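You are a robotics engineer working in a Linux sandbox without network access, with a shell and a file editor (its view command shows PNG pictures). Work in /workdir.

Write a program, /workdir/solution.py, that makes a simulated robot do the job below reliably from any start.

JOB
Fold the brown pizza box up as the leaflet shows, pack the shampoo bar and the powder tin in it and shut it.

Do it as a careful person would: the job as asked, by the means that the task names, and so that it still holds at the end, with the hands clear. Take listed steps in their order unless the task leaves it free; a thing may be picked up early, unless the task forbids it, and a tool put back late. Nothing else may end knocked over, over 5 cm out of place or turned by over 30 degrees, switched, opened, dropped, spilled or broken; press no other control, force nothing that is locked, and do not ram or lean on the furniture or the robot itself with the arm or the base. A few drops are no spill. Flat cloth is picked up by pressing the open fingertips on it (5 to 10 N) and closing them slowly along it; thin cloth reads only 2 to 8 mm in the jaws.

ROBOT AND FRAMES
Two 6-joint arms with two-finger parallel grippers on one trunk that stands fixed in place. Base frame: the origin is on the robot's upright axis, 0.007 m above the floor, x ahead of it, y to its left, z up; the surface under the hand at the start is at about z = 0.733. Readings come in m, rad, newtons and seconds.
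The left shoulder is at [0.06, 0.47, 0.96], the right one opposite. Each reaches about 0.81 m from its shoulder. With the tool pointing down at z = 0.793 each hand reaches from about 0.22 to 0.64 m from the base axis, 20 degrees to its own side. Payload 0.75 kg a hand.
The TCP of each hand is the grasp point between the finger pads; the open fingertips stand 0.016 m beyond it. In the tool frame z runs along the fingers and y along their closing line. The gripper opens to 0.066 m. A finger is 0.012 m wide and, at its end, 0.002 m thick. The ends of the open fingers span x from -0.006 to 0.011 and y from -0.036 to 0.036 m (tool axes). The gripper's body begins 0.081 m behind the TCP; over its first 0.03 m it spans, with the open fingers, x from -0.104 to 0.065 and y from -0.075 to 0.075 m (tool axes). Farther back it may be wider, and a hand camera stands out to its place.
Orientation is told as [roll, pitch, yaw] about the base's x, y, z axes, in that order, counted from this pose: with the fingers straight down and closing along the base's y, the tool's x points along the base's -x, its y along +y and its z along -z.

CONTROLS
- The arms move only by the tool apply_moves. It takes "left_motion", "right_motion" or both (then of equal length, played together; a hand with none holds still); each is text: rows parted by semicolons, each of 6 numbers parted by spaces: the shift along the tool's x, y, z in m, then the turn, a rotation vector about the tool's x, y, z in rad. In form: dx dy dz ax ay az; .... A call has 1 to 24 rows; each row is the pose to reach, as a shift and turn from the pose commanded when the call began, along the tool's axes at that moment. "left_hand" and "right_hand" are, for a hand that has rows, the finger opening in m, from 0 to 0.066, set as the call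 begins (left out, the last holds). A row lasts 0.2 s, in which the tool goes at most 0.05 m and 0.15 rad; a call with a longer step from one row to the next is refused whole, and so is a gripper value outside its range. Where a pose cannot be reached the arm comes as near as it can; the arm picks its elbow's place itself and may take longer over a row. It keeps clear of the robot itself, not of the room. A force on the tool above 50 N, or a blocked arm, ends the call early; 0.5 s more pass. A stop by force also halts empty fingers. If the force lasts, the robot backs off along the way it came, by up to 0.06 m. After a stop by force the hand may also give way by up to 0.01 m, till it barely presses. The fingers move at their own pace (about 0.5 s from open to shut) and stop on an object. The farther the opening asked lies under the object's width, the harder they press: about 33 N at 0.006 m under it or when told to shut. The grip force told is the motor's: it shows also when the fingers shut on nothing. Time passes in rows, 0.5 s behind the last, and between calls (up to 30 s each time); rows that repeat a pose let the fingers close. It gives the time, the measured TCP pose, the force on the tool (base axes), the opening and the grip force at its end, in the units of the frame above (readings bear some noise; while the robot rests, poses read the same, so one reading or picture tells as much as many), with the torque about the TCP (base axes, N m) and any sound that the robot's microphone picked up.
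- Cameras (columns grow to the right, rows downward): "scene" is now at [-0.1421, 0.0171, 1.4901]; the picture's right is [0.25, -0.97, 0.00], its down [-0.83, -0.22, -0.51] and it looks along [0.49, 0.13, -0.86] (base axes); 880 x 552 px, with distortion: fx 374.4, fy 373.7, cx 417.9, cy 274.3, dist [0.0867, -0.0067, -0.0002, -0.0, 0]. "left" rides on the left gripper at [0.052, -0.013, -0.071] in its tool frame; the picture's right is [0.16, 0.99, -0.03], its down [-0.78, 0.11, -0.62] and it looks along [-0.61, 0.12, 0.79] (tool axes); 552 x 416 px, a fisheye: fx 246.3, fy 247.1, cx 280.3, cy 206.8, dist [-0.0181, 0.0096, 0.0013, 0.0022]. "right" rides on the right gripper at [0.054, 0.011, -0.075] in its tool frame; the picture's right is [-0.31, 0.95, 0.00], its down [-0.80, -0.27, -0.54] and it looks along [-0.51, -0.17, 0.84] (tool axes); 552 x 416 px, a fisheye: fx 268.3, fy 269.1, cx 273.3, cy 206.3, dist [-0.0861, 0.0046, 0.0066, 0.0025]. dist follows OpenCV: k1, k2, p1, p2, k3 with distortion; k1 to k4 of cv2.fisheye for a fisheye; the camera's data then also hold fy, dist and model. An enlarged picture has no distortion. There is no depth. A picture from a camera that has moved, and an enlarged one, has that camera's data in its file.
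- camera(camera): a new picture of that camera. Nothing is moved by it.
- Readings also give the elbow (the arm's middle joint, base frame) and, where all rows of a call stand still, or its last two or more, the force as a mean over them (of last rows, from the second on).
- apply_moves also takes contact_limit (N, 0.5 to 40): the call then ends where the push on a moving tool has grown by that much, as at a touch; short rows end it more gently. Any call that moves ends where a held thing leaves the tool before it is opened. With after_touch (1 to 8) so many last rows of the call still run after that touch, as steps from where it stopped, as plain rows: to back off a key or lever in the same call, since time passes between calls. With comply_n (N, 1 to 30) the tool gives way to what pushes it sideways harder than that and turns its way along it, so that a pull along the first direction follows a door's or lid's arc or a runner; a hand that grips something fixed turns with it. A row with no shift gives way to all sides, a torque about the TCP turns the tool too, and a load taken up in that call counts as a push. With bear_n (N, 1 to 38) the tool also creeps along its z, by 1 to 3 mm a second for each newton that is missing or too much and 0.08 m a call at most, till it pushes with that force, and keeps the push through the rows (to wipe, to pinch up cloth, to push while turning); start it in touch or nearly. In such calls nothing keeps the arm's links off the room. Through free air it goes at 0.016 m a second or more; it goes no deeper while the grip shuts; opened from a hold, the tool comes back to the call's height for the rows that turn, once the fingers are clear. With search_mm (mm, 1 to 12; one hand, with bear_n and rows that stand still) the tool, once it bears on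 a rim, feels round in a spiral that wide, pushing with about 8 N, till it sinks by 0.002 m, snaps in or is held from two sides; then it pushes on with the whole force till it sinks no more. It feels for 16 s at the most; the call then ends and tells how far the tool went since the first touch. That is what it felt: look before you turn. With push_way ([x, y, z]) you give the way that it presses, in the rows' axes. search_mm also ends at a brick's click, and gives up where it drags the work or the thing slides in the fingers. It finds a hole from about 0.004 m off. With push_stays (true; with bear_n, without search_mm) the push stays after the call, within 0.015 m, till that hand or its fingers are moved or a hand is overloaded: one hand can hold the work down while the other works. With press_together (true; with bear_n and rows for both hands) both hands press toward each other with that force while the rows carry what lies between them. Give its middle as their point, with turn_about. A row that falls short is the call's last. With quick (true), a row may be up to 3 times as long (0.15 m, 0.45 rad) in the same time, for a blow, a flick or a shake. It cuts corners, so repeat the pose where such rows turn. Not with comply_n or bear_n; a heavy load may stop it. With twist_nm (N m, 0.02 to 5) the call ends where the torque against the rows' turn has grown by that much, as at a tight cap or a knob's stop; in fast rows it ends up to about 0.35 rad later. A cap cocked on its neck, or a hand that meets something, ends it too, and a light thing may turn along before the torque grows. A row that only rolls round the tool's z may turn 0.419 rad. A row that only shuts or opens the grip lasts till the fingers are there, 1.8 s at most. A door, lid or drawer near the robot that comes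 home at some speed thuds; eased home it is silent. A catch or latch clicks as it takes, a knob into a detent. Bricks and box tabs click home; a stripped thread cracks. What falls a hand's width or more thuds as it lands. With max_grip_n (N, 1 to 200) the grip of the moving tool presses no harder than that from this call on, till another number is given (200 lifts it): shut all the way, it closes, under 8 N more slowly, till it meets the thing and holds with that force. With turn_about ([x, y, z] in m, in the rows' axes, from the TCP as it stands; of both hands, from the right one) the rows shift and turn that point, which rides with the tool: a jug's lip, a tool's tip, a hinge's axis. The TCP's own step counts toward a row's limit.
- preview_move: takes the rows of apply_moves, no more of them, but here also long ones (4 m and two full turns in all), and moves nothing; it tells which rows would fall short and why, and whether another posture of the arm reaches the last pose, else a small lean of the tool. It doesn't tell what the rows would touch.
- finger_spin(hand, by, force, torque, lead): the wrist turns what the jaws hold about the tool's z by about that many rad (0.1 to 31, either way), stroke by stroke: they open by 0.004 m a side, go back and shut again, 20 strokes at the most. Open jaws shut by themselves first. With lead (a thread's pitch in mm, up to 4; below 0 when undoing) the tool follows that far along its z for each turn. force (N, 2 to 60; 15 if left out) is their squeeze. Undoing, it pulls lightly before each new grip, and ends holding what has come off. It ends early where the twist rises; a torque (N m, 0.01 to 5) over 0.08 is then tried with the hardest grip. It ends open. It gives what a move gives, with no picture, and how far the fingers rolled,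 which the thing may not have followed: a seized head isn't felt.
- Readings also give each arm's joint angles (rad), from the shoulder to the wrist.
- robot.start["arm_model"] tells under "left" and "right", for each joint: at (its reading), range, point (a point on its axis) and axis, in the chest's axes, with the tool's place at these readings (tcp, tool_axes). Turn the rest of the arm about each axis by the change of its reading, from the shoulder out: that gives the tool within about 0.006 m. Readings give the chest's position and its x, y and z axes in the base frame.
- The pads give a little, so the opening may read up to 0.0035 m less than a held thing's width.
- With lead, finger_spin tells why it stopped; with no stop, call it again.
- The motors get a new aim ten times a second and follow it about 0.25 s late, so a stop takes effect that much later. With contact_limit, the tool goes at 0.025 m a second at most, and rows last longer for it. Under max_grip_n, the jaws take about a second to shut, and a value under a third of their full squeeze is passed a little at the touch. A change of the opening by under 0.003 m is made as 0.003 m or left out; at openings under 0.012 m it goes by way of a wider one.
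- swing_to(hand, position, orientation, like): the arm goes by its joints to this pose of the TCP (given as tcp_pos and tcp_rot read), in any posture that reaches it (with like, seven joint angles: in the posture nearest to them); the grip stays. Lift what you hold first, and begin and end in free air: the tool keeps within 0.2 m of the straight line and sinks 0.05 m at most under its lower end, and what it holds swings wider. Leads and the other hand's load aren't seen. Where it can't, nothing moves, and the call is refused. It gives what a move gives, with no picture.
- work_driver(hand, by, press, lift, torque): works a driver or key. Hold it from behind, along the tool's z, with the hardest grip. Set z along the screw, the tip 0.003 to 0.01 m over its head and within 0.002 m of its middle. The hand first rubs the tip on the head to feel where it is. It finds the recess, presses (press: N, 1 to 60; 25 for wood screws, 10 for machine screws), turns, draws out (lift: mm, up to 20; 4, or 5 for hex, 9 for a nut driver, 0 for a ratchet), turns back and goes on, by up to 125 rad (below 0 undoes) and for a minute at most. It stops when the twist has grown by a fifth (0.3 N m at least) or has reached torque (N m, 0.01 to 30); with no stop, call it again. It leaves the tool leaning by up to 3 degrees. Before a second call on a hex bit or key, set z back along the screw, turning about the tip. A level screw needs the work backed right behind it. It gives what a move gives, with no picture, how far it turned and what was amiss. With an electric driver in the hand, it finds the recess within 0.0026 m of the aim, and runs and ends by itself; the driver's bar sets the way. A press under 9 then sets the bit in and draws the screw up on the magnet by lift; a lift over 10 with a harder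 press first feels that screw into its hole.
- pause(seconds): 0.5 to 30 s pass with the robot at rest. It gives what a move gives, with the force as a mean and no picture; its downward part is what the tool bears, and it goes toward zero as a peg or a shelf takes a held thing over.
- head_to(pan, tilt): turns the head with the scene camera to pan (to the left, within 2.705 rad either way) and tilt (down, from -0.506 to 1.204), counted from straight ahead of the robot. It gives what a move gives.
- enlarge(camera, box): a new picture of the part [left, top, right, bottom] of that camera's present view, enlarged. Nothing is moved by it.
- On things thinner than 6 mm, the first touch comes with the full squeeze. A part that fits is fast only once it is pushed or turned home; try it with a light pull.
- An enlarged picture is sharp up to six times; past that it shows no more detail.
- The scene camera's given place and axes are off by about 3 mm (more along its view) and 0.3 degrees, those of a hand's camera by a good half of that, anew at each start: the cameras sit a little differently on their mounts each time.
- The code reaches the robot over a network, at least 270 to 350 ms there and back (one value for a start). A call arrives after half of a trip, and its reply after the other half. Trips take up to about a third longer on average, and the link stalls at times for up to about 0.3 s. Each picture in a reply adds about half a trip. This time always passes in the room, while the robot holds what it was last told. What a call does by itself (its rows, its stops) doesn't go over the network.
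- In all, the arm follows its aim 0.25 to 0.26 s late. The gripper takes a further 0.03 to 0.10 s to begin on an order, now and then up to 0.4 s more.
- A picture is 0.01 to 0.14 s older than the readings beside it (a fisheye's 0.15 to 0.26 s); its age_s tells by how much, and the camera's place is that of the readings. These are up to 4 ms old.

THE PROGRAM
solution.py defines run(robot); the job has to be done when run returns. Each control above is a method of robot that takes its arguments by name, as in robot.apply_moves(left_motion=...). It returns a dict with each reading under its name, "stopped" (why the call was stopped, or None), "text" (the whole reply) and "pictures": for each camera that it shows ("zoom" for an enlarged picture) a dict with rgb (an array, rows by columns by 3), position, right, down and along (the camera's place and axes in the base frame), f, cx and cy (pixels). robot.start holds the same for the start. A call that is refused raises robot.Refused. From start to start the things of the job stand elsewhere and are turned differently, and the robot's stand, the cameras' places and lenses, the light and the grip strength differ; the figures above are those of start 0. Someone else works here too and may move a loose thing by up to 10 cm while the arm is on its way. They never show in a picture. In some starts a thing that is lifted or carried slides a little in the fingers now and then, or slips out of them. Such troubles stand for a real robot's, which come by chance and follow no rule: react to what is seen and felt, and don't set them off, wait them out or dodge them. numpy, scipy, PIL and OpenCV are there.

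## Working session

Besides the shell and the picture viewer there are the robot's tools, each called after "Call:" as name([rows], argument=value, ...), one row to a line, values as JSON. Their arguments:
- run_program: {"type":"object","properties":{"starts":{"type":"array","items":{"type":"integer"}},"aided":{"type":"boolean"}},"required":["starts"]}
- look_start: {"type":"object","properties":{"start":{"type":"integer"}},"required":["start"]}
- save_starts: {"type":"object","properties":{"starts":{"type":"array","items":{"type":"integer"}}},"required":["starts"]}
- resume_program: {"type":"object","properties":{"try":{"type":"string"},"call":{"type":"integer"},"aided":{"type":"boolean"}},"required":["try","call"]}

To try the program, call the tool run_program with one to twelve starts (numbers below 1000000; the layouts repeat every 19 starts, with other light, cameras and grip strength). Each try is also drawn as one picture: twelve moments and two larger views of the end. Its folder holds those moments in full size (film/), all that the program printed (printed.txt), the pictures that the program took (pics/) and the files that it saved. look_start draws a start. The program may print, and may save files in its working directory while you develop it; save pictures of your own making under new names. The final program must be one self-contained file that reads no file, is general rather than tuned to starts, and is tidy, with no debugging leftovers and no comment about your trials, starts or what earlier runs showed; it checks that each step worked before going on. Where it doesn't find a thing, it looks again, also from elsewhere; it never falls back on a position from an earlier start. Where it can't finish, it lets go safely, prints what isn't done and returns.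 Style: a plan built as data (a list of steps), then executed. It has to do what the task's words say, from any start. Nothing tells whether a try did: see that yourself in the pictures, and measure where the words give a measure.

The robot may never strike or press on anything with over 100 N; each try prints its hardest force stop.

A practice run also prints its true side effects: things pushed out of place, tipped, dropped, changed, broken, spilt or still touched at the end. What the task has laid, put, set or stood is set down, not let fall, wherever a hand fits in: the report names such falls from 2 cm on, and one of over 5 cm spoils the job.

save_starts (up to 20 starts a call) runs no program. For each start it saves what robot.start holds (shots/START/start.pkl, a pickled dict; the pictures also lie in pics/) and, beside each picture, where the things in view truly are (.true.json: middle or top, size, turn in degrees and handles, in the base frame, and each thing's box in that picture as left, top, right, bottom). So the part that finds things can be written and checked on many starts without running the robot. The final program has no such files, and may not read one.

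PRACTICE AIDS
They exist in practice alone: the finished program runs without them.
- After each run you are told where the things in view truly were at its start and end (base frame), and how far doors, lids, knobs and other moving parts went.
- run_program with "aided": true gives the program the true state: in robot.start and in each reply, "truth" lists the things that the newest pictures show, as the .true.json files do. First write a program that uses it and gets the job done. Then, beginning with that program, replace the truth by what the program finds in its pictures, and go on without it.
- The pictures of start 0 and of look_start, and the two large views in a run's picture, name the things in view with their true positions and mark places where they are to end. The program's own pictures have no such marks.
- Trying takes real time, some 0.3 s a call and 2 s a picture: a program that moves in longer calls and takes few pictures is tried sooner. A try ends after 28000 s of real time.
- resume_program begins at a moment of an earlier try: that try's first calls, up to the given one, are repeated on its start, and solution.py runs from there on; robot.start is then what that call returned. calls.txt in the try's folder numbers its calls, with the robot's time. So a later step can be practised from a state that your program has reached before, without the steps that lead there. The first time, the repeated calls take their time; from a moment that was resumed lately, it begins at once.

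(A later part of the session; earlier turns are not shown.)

```bash
cd /workdir && ls && wc -l src/*.py && cat src/60_fold.py
```

```text
dev
dry.sh
ed.py
geo.py
lg.sh
mk.py
mk.sh
mont.py
pics
rect.py
runs
shots
show.sh
sm.sh
solution.py
src
start0
tab.py
v
  122 src/10_geometry.py
  254 src/20_robot.py
  118 src/30_box.py
  203 src/40_vision.py
   81 src/45_goods_vision.py
  202 src/50_job.py
  503 src/60_fold.py
  139 src/70_pack.py
   95 src/90_plan.py
 1717 total
# ------------------------------------------------------------------------------ room to work in
# A stand is where on the bench the box is best worked on: its x, y and heading, how much of a
# departure from each matters alike, and how far the work reaches along the box's own x and y.

Stand = namedtuple('Stand', 'best tolerance reach')
FAR_SIDE_STAND = Stand((390, -185, 3), (22, 45, 12), (160, 195))
NEAR_SIDE_STAND = Stand((394, -185, 3), (10, 45, 9), (138, 195))
EAR_STAND = Stand((362, -185, 3), (10, 40, 7), (150, 220))
ROLLING_STAND = Stand((372, -175, 3), (10, 25, 7), (135, 110))
PACKING_STAND = Stand((368, -45, 3), (10, 38, 6), (160, 104))


def off_box(job, view, points):
    """Those of some points on one level that belong neither to the box nor to the robot."""
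    outline = view.onto_level(job.box.edge_points(slice(None), EDGE_POINT), points[:, 2].mean())
    return points[(cKDTree(outline).query(points)[0] > 14) & view.shows(points - 14 * X)
                  & np.isinf(job.box.first_hit(view.eye, points))]


def clutter(job):
    """Points (x, y) on the outlines of all else that is on the bench, and of the bench itself."""
    middle, reach = np.array([440, -180, job.level(0)]), np.array([201, 480])
    view = job.close_up_around(middle, reach)
    points = off_box(job, view, outlines(view, middle, reach, 0, 3))
    return points[cKDTree(points).query_ball_point(points, 25, return_length=True) > 20, :2]


def stand_place(job, stand):
    """The pose nearest to a stand at which the box and the hands keep clear of the clutter."""
    far, front = stand.reach
    room = half_planes(np.array([(-105, front), (far - 35, front), (far, front - 60),
                                 (far, -340), (-30, -340), (-105, -130)]))
    trials = []
    for steps in itertools.product(np.arange(-1.5, 2.1, 0.5), np.arange(-5, 1.1, 0.25),
                                   np.arange(-2.5, 2.6, 0.5)):
        x, y, angle = stand.best + np.multiply(stand.tolerance, steps)
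        place = pose((x, y, job.box.place[2, 3]), turn(angle * Z))
        depths = (room[2] - (job.clutter - (x, y)) @ place[:2, :2] @ room[:2]).min(axis=1)
        trials.append(((depths.max(initial=0) / 5) ** 2 + np.dot(steps, steps), place))
    return min(trials, key=lambda trial: trial[0])[1]


def pin(job, arm, point, axes, force, opening=WIDE_OPEN):
    """Holds the box down by setting both fingertips on one of its points."""
    place = job.box.at(point, axes)
    if arm.push.any() and np.linalg.norm(difference(arm.aim, place)[:3]) < 6:
        arm.move(rows=3)
        return
    unpin(job, arm)
    arm.hop(shifted(place, 25 * Z), job.level(OVER_WALLS), opening)
    place = job.look().at(point, axes)
    arm.move(shifted(place, 25 * Z), shifted(place, 8 * Z), place, stride=8)
    arm.move(push=-force * Z, rows=4)
    if point[2] == CARD:
        arm.gauge()
        arm.move()


def unpin(job, arm):
    if arm.push.any():
        arm.move(push=NO_PUSH, rows=3)
        arm.move(shifted(arm.aim, 6 * Z), job.lifted(arm.aim), stride=15, rows=2)


def clear_view(job):
    for arm in job.arms:
        unpin(job, arm)
        if arm.aim[2, 3] < job.level(230):
            arm.travel(job.lifted(arm.aim, 230))
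        arm.park()


def choose_goal(job, stand):
    job.right.park()
    job.look()
    job.clutter = clutter(job)
    job.goal = stand_place(job, stand)


def far_side_in_reach(job):
    box = job.look()
    near_hand = np.abs((job.clutter - box.place[:2, 3]) @ box.place[:2, :2] - (105, 0)) < (50, 60)
    place = astride(box, 'far side', -7, 0, 0, 60)
    return job.right.stretch(place) < 565 and place[0, 3] > 390 and near_hand.all(axis=1).sum() < 10


def drag_blank(job, stand):
    """Drags the blank toward a stand under two fingertips, unless it lies well as it is."""
    arm = job.right
    choose_goal(job, stand)
    if far_side_in_reach(job):
        return
    pin(job, arm, (0, -50, CARD), upright(0, 0, 90), 6)
    end = job.goal @ inverse(job.box.place) @ arm.aim
    arm.move(push=arm.push + 2.5 * unit(end[:3, 3] - arm.aim[:3, 3]))
    arm.move(end, stride=7, swivel=1.7, options={'bear_n': 8})
    job.box = job.box.moved(job.goal)
    arm.move(job.lifted(arm.aim), push=NO_PUSH, stride=10)
    arm.settle()


def take_wall(job, grasp, flare=(0, 0, 0)):
    """The right hand grips a wall from above, whose top may lean out by twice the flare."""
    arm, wide = job.right, shifted(grasp, flare)
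    arm.hop(job.lifted(job.box.place @ wide, 68), job.level(OVER_WALLS), 50)
    place = job.look().place
    arm.move(job.lifted(place @ wide, 68), place @ wide, stride=15)
    arm.grip_card(place @ grasp, rows=5)


def leave_wall(job):
    job.right.move(grip=44, push=NO_PUSH, rows=3)
    job.right.move(job.lifted(job.right.aim))


def slide_blank(job, stand):
    """Slides the blank to a stand by its raised far side."""
    grasp = pose((HALF_WIDTH, -40, 12), upright(0, 0, 90))
    choose_goal(job, stand)
    if not at_goal(job):
        take_wall(job, grasp, 8 * X)
        job.right.move(job.goal @ grasp, stride=10, swivel=2)
        job.box = job.box.moved(job.goal)
        leave_wall(job)


def at_goal(job, shift=9, angle=3.5):
    miss = difference(job.goal, job.look().place)
    return np.linalg.norm(miss[:2]) < shift and abs(miss[5]) < angle


# ------------------------------------------------------------------------------ sides and ears

def astride(box, panel, out, height, lean, opening):
    """The pose of jaws across a crease of the flat box, from the place of their inner fingertip.

    That tip is `out` beyond the crease; the hand leans outward by `lean`.
    """
    point, axis = CREASES[panel]
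    outward, tilt = np.cross(Z, axis), turn(-lean * axis)
    inner = outward * (point @ outward + out) + height * Z
    return box.at(inner + tilt @ outward * opening / 2, tilt @ upright(0, 0, 90 * abs(axis[1])))


def as_felt(box, arm):
    """The box, shifted by as much as the hand that pins it has come to rest beside its aim."""
    return box.moved(shifted(box.place, arm.miss * (1, 1, 0)))


def pry(job, panel, lean):
    """Bends a lying side a little further up; tells whether the jaws have shut on its faces.

    One fingertip pins the card just inside the crease while the other bites the free edge and
    rocks upward. The crease keeps some of the bend.
    """
    arm, box, angle = job.right, job.box, job.box.angles[panel]
    force, bite, narrowest, rock = ((23, 12, 43, 34) if angle < 4 else (17, 12, 38, 44) if angle < 16
                                    else (12, 10, 30, 44) if angle < 30 else (10, 16, 0, 44))
    span = 5 + WALL * cos(min(angle, 70))
    wide = span + 9
    arm.move(*(astride(box, panel, -7, height, lean, wide)
               for height in (12 + WALL * sin(angle), 12)), grip=wide, stride=15, rows=2)
    arm.move(astride(box, panel, -7, CARD, lean, wide), stride=3)
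    arm.move(push=-min(force, 15) * Z, rows=3)
    arm.move(astride(box, panel, -6, CARD, lean, span if narrowest else span / 2),
             grip=narrowest, squeeze=6 if narrowest else bite, rows=6)
    span, leans = arm.opening, np.linspace(lean, -rock, 24)
    if span > 12:
        box = as_felt(box, arm) if narrowest else box
        arm.move(astride(box, panel, -6, CARD, lean, span), push=-force * Z, rows=2)
        arm.move(*(astride(box, panel, -6, CARD, lean, span) for lean in leans),
                 grip=narrowest, squeeze=bite)
        lean = 9 - rock
        arm.move(astride(box, panel, -6, CARD, lean, arm.opening), push=-4 * Z, rows=3)
    if 0.6 < arm.opening < 12:
        return True
    arm.move(astride(box, panel, -6, CARD + 2, lean, wide), grip=wide, push=NO_PUSH, rows=2)
    arm.move(astride(box, panel, -6, 15, 0, wide), astride(box, panel, -6, 55, 0, wide), rows=3)
    return False


def raise_side(job, side):
    """Pries a side off the table until it can be gripped, and bends it past upright."""
    arm, panel = job.right, f'{side} side'
    arm.hop(astride(job.look(), panel, -6, 60, 0, 60), job.level(OVER_WALLS), WIDE_OPEN)
    for lean in 3 * (2, 2.5, 1.5):
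        flat = job.look({panel: (0, 110)}).angles[panel] < 4
        if pry(job, panel, lean if flat else 0):
            break
    else:
        raise Trouble('it does not come off the table')
    arm.move(astride(job.box, panel, -4, 4, 0, CARD), push=-5 * Z, rows=3)
    job.expect({panel: 90})
    box = job.look({panel: (0, 120)})
    arm.grip_card(astride(box, panel, -1.5, 4, 0, CARD), rows=4)
    arm.move(astride(box, panel, -3, 4, -41, CARD), swivel=3)
    arm.move(astride(box, panel, -1.5, 5, 5, CARD), push=NO_PUSH, swivel=4.5)
    arm.move(astride(box, panel, -15, 8, 0, 44), grip=44, rows=3)
    arm.move(job.lifted(arm.aim))
    job.expect({panel: 68})


def crease_side(job, side):
    """Bends a side so far over the base that it springs back to upright."""
    arm, panel, inside = job.right, f'{side} side', 38

    def bend(angle, force):
        lean = np.interp(angle, (76, 97, 138), (3, 16, 47))
        out, up, _ = turn((angle - lean) * Z) @ (WALL, -1.5, 0) + turn(-lean * Z) @ (inside, -1.5, 0)
        opening = max(out - 0.087 * up,
                      (inside * sin(angle) + 1.5 * cos(angle) + 1.5) / sin(angle - lean))
        arm.move(astride(box, panel, -inside, CARD, -lean, opening), grip=opening - 2.5,
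                 push=-force * Z, rows=3)

    arm.hop(astride(job.box, panel, -33, 70, 0, WIDE_OPEN), job.level(OVER_WALLS), WIDE_OPEN)
    box = job.look()
    arm.move(*(astride(box, panel, -33, height, 0, WIDE_OPEN) for height in (70, 14)), stride=15)
    arm.move(*(astride(box, panel, -inside, height, -3, WIDE_OPEN) for height in (9, CARD)), rows=3)
    arm.move(push=-16 * Z, rows=3)
    box = as_felt(box, arm)
    for angle in np.linspace(78, 141, 7):
        bend(angle, 18)
    for angle in (126, 110, 94, 78):
        bend(angle, 8)
    arm.move(astride(box, panel, -inside, 8, 0, 60), grip=60, push=NO_PUSH, rows=2)
    arm.move(astride(box, panel, -28, OVER_WALLS, 0, 60))
    job.expect({panel: 80})


def hold_blank(job, across):
    """The left hand holds the blank down by its front edge, to one side of the middle."""
    point = (24 if across > 0 else -40, 164, CARD)
    azimuths = heading(job.box.way(Y)) + np.array([0, -8, 8, -16, 16])
    axes = job.left.roomiest([leaning(azimuth, 40) for azimuth in azimuths],
                             carry(job.box.place, [point]))
    pin(job, job.left, point, job.box.place[:3, :3].T @ axes, 20, 56)


def fold_ear(job, side, end):
    """Pushes an ear so far round with the shut fingers that it springs back to a right angle."""
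    arm, panel, across, along = job.right, f'{side} {end} ear', SIDES[side], ENDS[end]

    def behind(angle, gap=0, height=28):
        frame = job.box.folded({panel: angle}).frames()[panel]
        point = carry(frame, (across * (HALF_WIDTH + 44), along * (EAR_CREASE + 37), -13 - gap))
        return pose((*point[:2], job.level(height)), job.box.way(upright(0, 0, 180)))

    arm.travel(job.box.at((0, -30, OVER_WALLS), upright(0, 0, 180)), grip=0)
    hold_blank(job, -across)
    start = job.box.angles[panel]
    arm.hop(behind(start, 9, 64), job.level(64))
    job.look()
    top = job.overbend(panel, 160)
    arm.move(behind(start, 9, 64), behind(start, 9), stride=15)
    arm.move(*map(behind, np.linspace(start, top, 24)))
    arm.move(*map(behind, np.linspace(top, 70, 12)), behind(70, 5), behind(70, 5, 64))
    job.expect({panel: 85})


# ------------------------------------------------------------------------ front and back walls

def on_inner_wall(wall, roll, reach):
    """A point on the outside of the inner wall, near its near end and `reach` from its crease."""
    frame = Box(np.eye(4)).folded({'front wall': wall, 'roll': roll}).frames()['inner wall']
    return carry(frame, (-50, ROLL_CREASE + reach, -CARD / 2))


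def roll_front(job):
    """The right hand tips the blank by its near side; the left gets under the front wall."""
    left, right, opening = job.left, job.right, 34
    grasp = pose((-HALF_WIDTH, -15, 14), upright(0, -22, -90))
    goal = stand_place(job, ROLLING_STAND)
    axes = left.roomiest([leaning(azimuth, 42, 90) for azimuth in (90, 82, 75, 100, 110)],
                         np.linspace(carry(job.box.place, (-50, 180, 10)),
                                     carry(goal, (-50, 30, 60)), 8))

    def scoop(point, place=None):
        place = job.box.place if place is None else place
        return pose(carry(place, point) - axes[:, 1] * opening / 2, axes)

    unpin(job, left)
    take_wall(job, grasp, -6 * X)
    left.hop(scoop((-50, 200, 40)), job.level(OVER_WALLS), opening)
    start = job.look().place
    held = right.aim
    right.move(shifted(held, 14 * Z), rows=3)
    left.move(scoop((-50, 194, 40)), scoop((-50, 192, 8)))
    left.move(scoop((-50, 188, 1.5)), rows=3)
    left.move(scoop((-50, 164, 1.5)), stride=5)
    job.link.play(Stroke(left, [scoop(on_inner_wall(15, 8, 32))]), Stroke(right, [held], -4 * Z),
                  stride=6)
    left.move(*(scoop(on_inner_wall(*stage)) for stage in ((28, 10, 30), (45, 10, 26))), stride=8)
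    places = [start @ nudge(difference(start, goal) * share) for share in (0.4, 0.75, 1)]
    job.link.play(Stroke(left, [scoop(on_inner_wall(wall, 10, 26), place)
                                for wall, place in zip((58, 70, 82), places)]),
                  Stroke(right, [place @ inverse(start) @ held for place in places]),
                  stride=7, swivel=1.7)
    job.box = job.box.moved(goal).folded({'front wall': 80, 'roll': 10, 'near side': 90})
    box = job.look({'front wall': (0, 92), 'roll': (0, 30)})
    if box.angles['front wall'] < 50:
        raise Trouble('the finger did not get under the front edge')
    for roll in (14, 30, 45):
        left.move(scoop(on_inner_wall(90, roll, 28)), stride=5,
                  push=box.way((0, -cos(2 * roll), -sin(2 * roll))) * min(3, roll / 9))
    left.move(pose(carry(box.place, (-50, 44, 54)), axes), grip=0, push=-2 * Z, rows=3)
    left.move(box.at((-55, 44, 53), leaning(122, 38)), push=-3 * Z)
    left.move(shifted(left.aim, -7 * Z), rows=4)
    job.expect({'front wall': 90, 'roll': 53, 'far front ear': 90, 'near front ear': 90,
                'far side': 90})


def lock_front(job):
    """The right hand squeezes the rolled wall together and presses its tabs into their slots."""
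    left, right = job.left, job.right

    def clamp(y, height):
        return job.box.at((45, y, height), upright(10, 0, 0))

    leave_wall(job)
    right.hop(job.box.at((45, 10, OVER_WALLS), upright(10, -10, 0)), job.level(OVER_WALLS), 40)
    job.look({'roll': (35, 70)})
    right.move(clamp(65, 72))
    right.move(clamp(65, 30), stride=7)
    left.move(shifted(left.aim, 30 * Z), push=NO_PUSH, stride=10)
    left.travel(shifted(left.aim, (-40, 120, 40)))
    left.park()
    right.move(clamp(66, 16), grip=30, rows=4)
    right.move(clamp(66, 7), push=-3 * Z, rows=4)
    right.move(clamp(70, 7), grip=0, push=NO_PUSH, rows=4)
    right.move(clamp(72, 8), grip=0, rows=4)
    job.expect({'roll': 90})
    for _ in range(3):
        right.move(clamp(73, 26), grip=16, push=NO_PUSH, rows=3)
        right.move(grip=0, squeeze=10, rows=5)
        right.move(clamp(73, 16), push=-12 * Z, rows=6)
        if job.link.clicks >= 2:
            break
    leave_wall(job)


def raise_back_wall(job):
    """Holding the front wall, moves the box to its last stand and tips it up onto its back wall."""
    arm, grasp = job.right, pose((0, 73, 18), upright(0, 0, 0))
    take_wall(job, grasp)
    goal = stand_place(job, PACKING_STAND)
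    arm.move(goal @ grasp, stride=10, swivel=2)
    tipped = [goal @ swung((0, -HALF_LENGTH, CARD / 2), angle * X) @ grasp
              for angle in np.linspace(0, 93, 24)]
    arm.move(*tipped, push=-4 * Z)
    arm.move(*tipped[::-1], push=NO_PUSH)
    job.box = job.box.moved(goal).folded({'back wall': 33, 'lid': 3})
    leave_wall(job)
    clear_view(job)


# -------------------------------------------------------------------------------------- the lid

def brace(job):
    """The left hand holds the box down by the top of its front wall."""
    if not job.left.push.any():
        pin(job, job.left, (0, 66, 51), upright(0, 50, -90), 18)


def behind_lid(job, target, opening):
    """Brings the right hand round the raised lid to a pose behind it."""
    arm, box = job.right, job.box
    if carry(inverse(box.place), arm.aim[:3, 3])[1] > -140 or arm.aim[2, 3] > job.level(250):
        arm.travel(job.lifted(arm.aim, 250), box.at((-40, -320, 250), upright(0, -40, 0)))
    edge = carry(inverse(box.place) @ box.frames()['lid'], (0, FLAP_CREASE - 45, 0))[1] - 35
    ends = [shifted(place, box.way(Y) * min(0, edge - carry(inverse(box.place), place[:3, 3])[1]))
            for place in (arm.aim, target)]
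    arm.travel(*ends, target, grip=opening)
    arm.settle()


def fold_lid_panel(job, panel, point, slant, lifts):
    """Grips a wing or the flap by its faces and bends it over, with the lid at the given lifts."""
    arm, back = job.right, np.array([sin(slant), -cos(slant), 0])

    def grasp(lift, angle, short=0):
        frame = job.box.folded({'back wall': lift, panel: angle}).frames()[panel]
        return frame @ pose(np.r_[point, 0] + short * back, pointing(-back, Z))

    def sweep(start, end, count):
        arm.move(*(grasp(*stage) for stage in np.linspace(start, end, count)), swivel=7.5)

    brace(job)
    rest, start = job.box.angles['back wall'], job.box.angles[panel]
    low = max(rest, 38)
    behind_lid(job, with_axes(grasp(rest, start, 55), grasp(low, start)), 50)
    rest = job.look().angles['back wall']
    arm.move(*(with_axes(grasp(rest, start, short), grasp(low, start)) for short in (55, 0)),
             stride=15)
    arm.grip_card(grasp(low, start), squeeze=15, rows=7)
    sweep((low, start), (lifts[0] or low, start), 10)
    sweep((lifts[0] or low, start), (lifts[1], 119), 22)
    sweep((lifts[1], 119), (rest + 3, 61), 14)
    arm.move(grip=34, rows=3)
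    arm.move(grasp(rest + 3, 61, 60 if panel == 'flap' else 110))
    job.expect({panel: 59})


def crease_wing(job, side):
    """Takes a half-raised wing from edge to edge and bends it until it stays at a right angle."""
    arm, panel, outward = job.right, f'{side} wing', SIDES[side] * X

    def grasp(lift, angle, short=0):
        frame = job.box.folded({'back wall': lift, panel: angle}).frames()[panel]
        return frame @ pose(96 * outward + (0, -215 - short, 1.5),
                            pointing((0, cos(19), sin(19)), outward))

    def sweep(start, end, count):
        arm.move(*(grasp(*stage) for stage in np.linspace(start, end, count)))

    brace(job)
    rest, start = job.box.angles['back wall'], job.box.angles[panel]
    behind_lid(job, with_axes(grasp(rest, start, 105), grasp(max(rest, 42), start)), WIDE_OPEN)
    rest = job.look().angles['back wall']
    top = job.overbend(panel, 162)
    arm.move(*(with_axes(grasp(rest, start, short), arm.aim) for short in (105, 0)), stride=15)
    arm.move(grasp(rest + 8, start), grip=50, rows=3)
    arm.move(grip=0, squeeze=12, rows=6)
    if not 34 < arm.opening < 47:
        raise Trouble('the wing is not between the fingers')
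    sweep((rest + 8, start), (70, start), 6)
    sweep((70, start), (70, top), 24)
    sweep((70, top), (rest + 8, 95), 20)
    arm.move(grip=WIDE_OPEN, rows=3)
    arm.move(grasp(rest + 4, 95, 110))
    job.expect({panel: 90})


def lid_frames(box, swing, flap=0):
    """The panels' frames with the lid swung by an angle from lying flat: 180 is shut."""
    wall = min(swing, 90)
    return box.folded({'back wall': wall, 'lid': swing - wall, 'flap': flap}).frames()


def crease_lid(job):
    """Pushes the lid over from behind, after which it stands about upright."""
    arm = job.right

    def push(swing, short=0):
        off = CARD / 2 + np.interp(swing, (60, 100, 180), (5, 3, 1)) + short
        point = carry(lid_frames(job.box, swing)['lid'], (0, LID_CREASE - 95, -off))
        return pose(point, job.box.way(upright(0, -np.interp(swing, (50, 180), (80, 10)), 90)))

    brace(job)
    start = job.box.angles['back wall'] + job.box.angles['lid']
    behind_lid(job, push(start, 14), 60)
    job.look()
    arm.move(*map(push, np.linspace(start - 2, 152, 24)))
    arm.move(*map(push, np.linspace(152, 70, 17)))
    job.expect({'back wall': 48, 'lid': 28})


def shut_lid(job):
    """The right hand brings back wall and lid over; the left tucks the flap in and presses."""
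    left, right = job.left, job.right

    def straddle(swing, short=0):
        behind = job.box.at((0, -80, 35))[:3, 3]
        line = carry(lid_frames(job.box, swing)['lid'],
                     np.linspace((0, LID_CREASE - 20, -2.5), (0, LID_CREASE - 70, -2.5), 200))
        on_lid = line[np.abs(np.linalg.norm(line - behind, axis=1) - 60).argmin()]
        axes = pointing(np.cross(on_lid - behind, job.box.way(X)), on_lid - behind)
        return pose((behind + on_lid) / 2 - short * job.box.way(Y), axes)

    def front(y, height):
        return job.box.at((0, y, height), upright(0, 55, -90))

    def tuck(swing, flap):
        point = carry(lid_frames(job.box, swing, flap)['flap'], (0, FLAP_CREASE - 20, -3.5))
        return with_axes(pose(point), front(0, 0))

    brace(job)
    right.travel(straddle(125, 80), grip=60)
    right.settle()
    job.look()
    right.move(straddle(125, 50), *map(straddle, np.linspace(125, 155, 8)), stride=8)
    left.move(push=NO_PUSH, rows=3)
    left.move(front(80, 58), front(120, 65), front(115, 120))
    job.expect({'back wall': 88, 'lid': 62})
    box = job.look({'lid': (50, 72), 'flap': (35, 80)})
    left.move(tuck(155, 25))
    left.move(*(tuck(155, flap) for flap in np.linspace(25, 108, 10)), push=box.way((0, -2.5, -1)))
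    swings = np.linspace(155, 169, 10)
    job.link.play(Stroke(left, [tuck(swing, 108) for swing in swings]),
                  Stroke(right, [straddle(swing) for swing in swings], box.way((0, 3, -2))))
    left.move(front(90, 68), push=NO_PUSH, stride=6)
    right.move(push=-2 * Z)
    left.move(front(90, 100), front(50, 92))
    left.move(front(52, 54), stride=6)
    left.move(push=-8 * Z, rows=4)
    right.move(right.aim @ pose(-60 * Z), push=NO_PUSH)
    job.link.call('pause', seconds=10)
    left.move(push=NO_PUSH, rows=3)
    left.move(front(55, 130), stride=8)
    for arm in job.arms:
        arm.park()
    job.expect({crease: 90 for crease in job.box.angles if crease})
```

```bash
cd /workdir && cat src/20_robot.py src/90_plan.py
```

```text
# --------------------------------------------------------------------------------------- robot

UPPER_ARM, FOREARM, ELBOW_SKEW = 305.85, 300.0, 0.196
TCP_TO_TIP = pose((3, 0, 16))
WRIST_TO_TIP = np.array([3, 0, 215.7])
JOINT_LOW = np.array([-3.05, -1.81, 0.035, -3.05, -1.83, -3.05])
JOINT_HIGH = np.array([3.05, 1.22, 3.1, 3.05, 2.19, 3.05])
JOINT_LAG = np.array([5.4, 12.5, 6.5, 2, 1.3, 6]) / 1000
JOINT_SAG = np.array([0, 9, -4, 0, 6, 0]) / 1000
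JOINT_STIFFNESS = np.array([43, 265, 227, 78, 37, 10.4]) * 1000
WIDE_OPEN, FULL_SQUEEZE = 66, 200
ROWS_PER_CALL, ROW_STRIDE, ROW_SWIVEL = 24, 46, 8.2
HAND_BODY = (((-36, -78, -128), (30, 78, -97)), ((35, -26, -104), (63, 26, -76)),
             ((-107, -22, -166), (-43, 22, -121)), ((-36, -40, -216), (30, 40, -128)))
FINGER_LEVELS = (0, 5, 10, 16, 22, 29, 36, 44, 53, 97)
NO_PUSH = np.zeros(3)

Stroke = namedtuple('Stroke', 'arm path push', defaults=[None])


def hand_blocks(opening):
    """Low and high corners of blocks that fill a hand's shape, in the fingertips' axes."""
    blocks = list(HAND_BODY)
    for start, end in zip(FINGER_LEVELS, FINGER_LEVELS[1:]):
        half, thick = (np.interp(end, (0, 53, 97), sizes) for sizes in ((5.5, 24, 28), (3, 24, 27)))
        for inner in (opening / 2, -opening / 2 - thick):
            blocks.append(((-half, inner, -end), (half, inner + thick, -start)))
    return np.array(blocks, float).swapaxes(0, 1)


class Arm:
    """One arm. Its poses are those of the point between the fingertips."""

    def __init__(self, link, name):
        self.link, self.name = link, name
        self.sense = 1 if name == 'right' else -1
        self.shoulder = np.array([60, -470 * self.sense, 960.])
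        self.offsets, self.mount, self.drop = np.zeros(6), np.eye(4), 0
        self.lead, self.push = np.zeros(6), NO_PUSH
        self.command = self.aim = self.first_reading = self.reading
        self.wanted = self.joints_for(self.aim)

    def told(self, key):
        return np.array(self.link.reply[f'{self.name}_{key}'], float)

    @property
    def reading(self):
        axes = Rotation.from_euler('xyz', self.told('tcp_rot')).as_matrix() @ upright(0, 0, 0)
        return pose(self.told('tcp_pos') * 1000, axes) @ TCP_TO_TIP

    @property
    def tip(self):
        """Where the fingertips truly are."""
        return shifted(self.pose_at(self.joints_for(self.reading) + self.offsets), -self.drop * Z)

    @property
    def miss(self):
        return self.tip[:3, 3] - self.aim[:3, 3]

    @property
    def opening(self):
        return float(self.told('gripper_width')) * 1000

    def chain(self, joints):
        """Each joint's axis and a point on it, and the pose of the fingertips."""
        angles = np.degrees(joints + (0, ELBOW_SKEW, -ELBOW_SKEW, 0, 0, 0))
        ways = (self.sense * Z, Y, Y, self.sense * Z, Y, self.sense * Z)
        axes, point, lines = np.eye(3), self.shoulder, []
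        for angle, way, length in zip(angles, ways, (0, UPPER_ARM, FOREARM, 0, 0, 0)):
            lines.append((axes @ way, point))
            axes = axes @ turn(angle * way)
            point = point + length * axes[:, 2]
        return np.array(lines), pose(point + axes @ WRIST_TO_TIP, axes)

    def pose_at(self, joints):
        return self.chain(joints)[1]

    def screens(self):
        """Poses and corners of blocks that cover the hand and the arm's two links."""
        lines = self.chain(self.joints_for(self.tip))[0]
        links = [(pose(start, pointing(end - start, lines[1, 0])),
                  np.array([[(-half, -half, -half)], [(half, half, FOREARM + half)]]))
                 for start, end, half in zip(lines[1:3, 1], lines[2:4, 1], (62, 40))]
        return [(self.tip, hand_blocks(self.opening) + [[[-3]], [[3]]]), *links]

    def stretch(self, place):
        """How far a pose takes the wrist from the shoulder."""
        return np.linalg.norm(carry(place, -WRIST_TO_TIP) - self.shoulder)

    def drawn_in(self, place):
        """A pose, brought toward the shoulder on its own level if it lies beyond reach."""
        wrist = carry(place, -WRIST_TO_TIP) - self.shoulder
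        excess = np.hypot(*wrist[:2]) - np.sqrt((UPPER_ARM + FOREARM - 4) ** 2 - wrist[2] ** 2)
        return shifted(place, -max(excess, 0) * unit(wrist * (1, 1, 0)))

    def joints_for(self, place):
        wrist = carry(place, -WRIST_TO_TIP) - self.shoulder
        straightness = (wrist @ wrist - UPPER_ARM ** 2 - FOREARM ** 2) / (2 * UPPER_ARM * FOREARM)
        bend = np.arccos(np.clip(straightness, -1, 1))
        waist = np.arctan2(wrist[1], wrist[0])
        upper = (np.arctan2(np.hypot(*wrist[:2]), wrist[2])
                 - np.arctan2(FOREARM * np.sin(bend), UPPER_ARM + FOREARM * np.cos(bend)))
        hand = (turn(np.degrees(waist) * Z) @ turn(np.degrees(upper + bend) * Y)).T @ place[:3, :3]
        return np.array([self.sense * waist, upper - ELBOW_SKEW, bend + ELBOW_SKEW,
                         self.sense * np.arctan2(hand[1, 2], hand[0, 2]),
                         np.arccos(np.clip(hand[2, 2], -1, 1)),
                         self.sense * np.arctan2(hand[2, 1], -hand[2, 0])])

    def leeway(self, place):
        """Least angle (rad) by which a pose stays off the joints' ends and a straight arm."""
        joints = self.joints_for(place)
        return min(*(joints - JOINT_LOW), *(JOINT_HIGH - joints),
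                   joints[2] - ELBOW_SKEW - 0.1, joints[4] - 0.05)

    def roomiest(self, choices, points):
        """Of some axes, the first that leave the joints room at all the points, else the best."""
        return max(choices, key=lambda axes: min(0.25, *(self.leeway(pose(point, axes))
                                                         for point in points)))

    def orders_for(self, path, push):
        """What to command so that the soft joints follow a path and end pushing as asked."""
        push = self.push if push is None else np.asarray(push, float)
        orders = []
        for place, force in zip(path, np.linspace(self.push, push, len(path) + 1)[1:]):
            joints = self.joints_for(shifted(place, self.drop * Z))
            lines = self.chain(joints)[0]
            joints += np.cross(lines[:, 0], place[:3, 3] - lines[:, 1]) @ force / JOINT_STIFFNESS
            self.lead = np.clip(self.lead + 4 * (joints - self.wanted), -JOINT_LAG, JOINT_LAG)
            self.wanted = joints
            orders.append(self.pose_at(joints - self.offsets - JOINT_SAG + self.lead))
        self.aim, self.push = path[-1], push
        return orders

    def row_for(self, order):
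        change = difference(*(place @ inverse(TCP_TO_TIP) for place in (self.command, order)))
        return ' '.join(f'{number:.6f}' for number in (*change[:3] / 1000, *np.radians(change[3:])))

    def move(self, *path, push=None, grip=None, squeeze=FULL_SQUEEZE, options=None, **pace):
        """Goes through the poses in straight lines; with none it stays and works the grip."""
        if grip is not None:
            options = {f'{self.name}_hand': min(grip, WIDE_OPEN) / 1000, 'max_grip_n': squeeze}
        self.link.play(Stroke(self, path or [self.aim], push), options=options, **pace)

    def grip_card(self, *path, **manner):
        """Shuts the jaws on the faces of a panel."""
        self.move(*path, grip=0, **manner)
        if not 0.6 < self.opening < 16:
            raise Trouble('the card is not between the fingers')

    def travel(self, *path, grip=None):
        """Goes through free air, rolling the hand the way round that its wrist allows."""
        route, path = [], list(map(self.drawn_in, path))
        for start, end in zip((self.aim, *path), path):
            rolls = self.joints_for(start)[5], self.joints_for(end)[5]
            tilt = unit(np.cross(start[:3, 2], end[:3, 2])) * np.degrees(
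                np.arccos(np.clip(start[:3, 2] @ end[:3, 2], -1, 1)))
            way = end[:3, 3] - start[:3, 3]
            count = 1 + int(max(np.linalg.norm(way) / 35, np.linalg.norm(tilt) / 5,
                                abs(rolls[1] - rolls[0]) / 0.11))
            for share in np.arange(1, count) / count:
                joints = self.joints_for(pose(start[:3, 3] + share * way,
                                              turn(share * tilt) @ start[:3, :3]))
                joints[5] = np.interp(share, (0, 1), rolls)
                joints[1:3] += np.array([-0.5, 1]) * max(0, 0.35 - joints[2])
                route.append(self.pose_at(joints))
            route.append(end)
        self.move(*route, push=NO_PUSH, grip=grip, stride=42, swivel=7.8)

    def settle(self):
        """Comes at the aim with every joint from a known side, to tell what is truly commanded."""
        aim = self.aim
        aside = self.pose_at(self.joints_for(aim) - 2.5 * JOINT_LAG * (1, 1, -1, 1, 1, 1))
        self.move(aside, aside, aim, aim, aim)
        self.command = self.pose_at(self.joints_for(self.reading) - JOINT_SAG + self.lead)

    def give_way(self):
        self.aim, self.push = self.tip, NO_PUSH

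    def gauge(self):
        """Learns its error in height from a touch on something that lies exactly at the aim."""
        self.drop = np.clip(self.drop + self.miss[2], -4, 4)

    def hop(self, target, level, grip=None):
        """Rises to a height, crosses over and comes down to a pose in free air."""
        above = [shifted(place, (level - place[2, 3]) * Z)
                 for place in (self.aim, target) if place[2, 3] < level - 1]
        self.travel(*above, target, grip=grip)
        self.settle()

    def park(self):
        rest = pose((300, -500 * self.sense, 1020), upright(0, 0, 0))
        if not np.allclose(self.aim, rest):
            self.travel(rest)


class Link:
    """The robot's controls: both arms, moved alone or together, and the cameras."""

    def __init__(self, robot):
        self.robot, self.reply = robot, robot.start
        self.left, self.right = Arm(self, 'left'), Arm(self, 'right')
        self.clicks = 0

    def call(self, control, **arguments):
        try:
            reply = getattr(self.robot, control)(**arguments)
        except self.robot.Refused as refusal:
            raise Trouble(f'{control} was refused: {refusal}') from refusal
        self.reply = {**self.reply, **reply}
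        self.clicks += str(reply.get('heard')).count('click')
        return reply

    def play(self, *strokes, options=None, stride=30, swivel=5.7, rows=1):
        """Plays the strokes together, with at least so many rows from one pose to the next."""
        arms = [stroke.arm for stroke in strokes]
        paths = subdivided([[stroke.arm.aim, *stroke.path] for stroke in strokes],
                           stride, swivel, rows)
        for arm, path in zip(arms, paths):
            if max(map(arm.stretch, path)) > UPPER_ARM + FOREARM + 1:
                raise Trouble(f'the work is out of reach of the {arm.name} hand')
        orders = [stroke.arm.orders_for(path, stroke.push) for stroke, path in zip(strokes, paths)]
        while orders[0]:
            orders = subdivided([[arm.command, *rest] for arm, rest in zip(arms, orders)],
                                ROW_STRIDE, ROW_SWIVEL)
            done = self.send(arms, [rest[:ROWS_PER_CALL] for rest in orders], options or {})
            orders = [rest[done:] for rest in orders]
        for arm in arms:
            if np.linalg.norm(arm.miss) > 25:
                arm.give_way()
                raise Trouble(f'the {arm.name} hand did not get where it was sent')

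    def send(self, arms, orders, options):
        """One call of apply_moves. Returns how many of its rows were done."""
        motions = {f'{arm.name}_motion': '; '.join(map(arm.row_for, rows))
                   for arm, rows in zip(arms, orders)}
        reply = self.call('apply_moves', **motions, **options)
        ending = reply['stopped'] or ''.join(re.findall(r'\w+ hand out of reach.*', reply['text']))
        if not ending:
            for arm, rows in zip(arms, orders):
                arm.command = rows[-1]
            return len(orders[0])
        arms = (self.left, self.right) if reply['stopped'] else arms
        for arm in arms:
            arm.command = arm.reading
        row = re.search(r'row (\d+)', ending)
        if row and 'left the tool' in ending:
            return int(row[1]) - 1
        if row and re.search(r'short by 0\.00\d* m and 0\.0[0-2]? rad', ending):
            return int(row[1])
        for arm in arms:
            arm.give_way()
        raise Trouble(ending)


# ------------------------------------------------------------------------------------- the plan

Step = namedtuple('Step', 'name action arguments check tries')


def blank_found(job):
    return job.box is not None


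def calibrated(job):
    return job.calibrated


def folded_to(crease, low, high, widest=115):
    """A check that a crease rests within some angles."""
    def check(job):
        return low <= job.look({crease: (0, widest)}).angles[crease] <= high
    return check


def tabs_home(job):
    return job.link.clicks >= 2


PLAN = [
    Step('find the flat box', find_blank, (), blank_found, 3),
    Step('calibrate on it', calibrate, (), calibrated, 3),
    Step('drag it within reach', drag_blank, (FAR_SIDE_STAND,), far_side_in_reach, 6),
    Step('raise the far side', raise_side, ('far',), folded_to('far side', 52, 105), 3),
    Step('crease the far side', crease_side, ('far',), folded_to('far side', 72, 105), 3),
    Step('square the box up', slide_blank, (NEAR_SIDE_STAND,), at_goal, 3),
    Step('raise the near side', raise_side, ('near',), folded_to('near side', 52, 105), 3),
    Step('crease the near side', crease_side, ('near',), folded_to('near side', 72, 105), 3),
    Step('slide the box nearer', slide_blank, (EAR_STAND,), at_goal, 3),
    *(Step(f'fold the {side} {end} ear in', fold_ear, (side, end),
           folded_to(f'{side} {end} ear', 72, 110), 3) for side in SIDES for end in ENDS),
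    Step('roll the front wall over the ears', roll_front, (), folded_to('roll', 40, 70, 70), 3),
    Step('lock its tabs', lock_front, (), tabs_home, 1),
    Step('raise the back wall', raise_back_wall, (), folded_to('back wall', 22, 70, 70), 2),
    Step('fold the near wing', fold_lid_panel, ('near wing', (-104, -228), -10, (90, 90)),
         folded_to('near wing', 45, 100), 3),
    Step('crease the near wing', crease_wing, ('near',), folded_to('near wing', 83, 105), 3),
    Step('fold the far wing', fold_lid_panel, ('far wing', (104, -228), 17, (65, 65)),
         folded_to('far wing', 45, 100), 3),
    Step('crease the far wing', crease_wing, ('far',), folded_to('far wing', 83, 105), 3),
    Step('fold the flap', fold_lid_panel, ('flap', (0, -286), 0, (None, 20)),
         folded_to('flap', 45, 90), 3),
    *(Step(f'pack the {name}', pack, (name,), packed(name), 6) for name in GOODS),
    Step('crease the lid', crease_lid, (), folded_to('lid', 15, 70, 70), 2),
    Step('shut the lid', shut_lid, (), folded_to('lid', 85, 100, 100), 1),
]


def let_go(job):
    """Opens both hands and draws them back from whatever they touch."""
    for arm in (job.right, job.left):
        try:
            if job.box is not None and arm.aim[2, 3] < job.level(250):
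                spread = (WIDE_OPEN - arm.opening) / 2 * abs(arm.aim[2, 1])
                arm.move(shifted(arm.aim, (3 + spread) * Z), push=NO_PUSH, rows=2)
                arm.move(grip=WIDE_OPEN, rows=3)
                arm.travel(shifted(arm.aim @ pose(-50 * Z), 25 * Z))
                arm.travel(job.lifted(arm.aim, 230))
            arm.park()
            arm.settle()
        except Trouble as trouble:
            print(f'The {arm.name} hand could not draw back: {trouble}.')


def perform(job, step):
    """Does a step until its check passes. A step that was broken off may have worked even so."""
    broken_off = False
    for _ in range(step.tries):
        try:
            if broken_off and step.check(job):
                return True
            step.action(job, *step.arguments)
            if step.check(job):
                return True
            print(f'Trying to {step.name}: the check did not pass.')
        except Trouble as trouble:
            print(f'Trying to {step.name}: {trouble}.')
            broken_off = True
            let_go(job)
    return False


def run(robot):
    job = Job(robot)
    for index, step in enumerate(PLAN):
        if not perform(job, step):
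            let_go(job)
            print('Not done:', '; '.join(later.name for later in PLAN[index:]) + '.')
            return
    print('The box is folded, packed and shut.')
```

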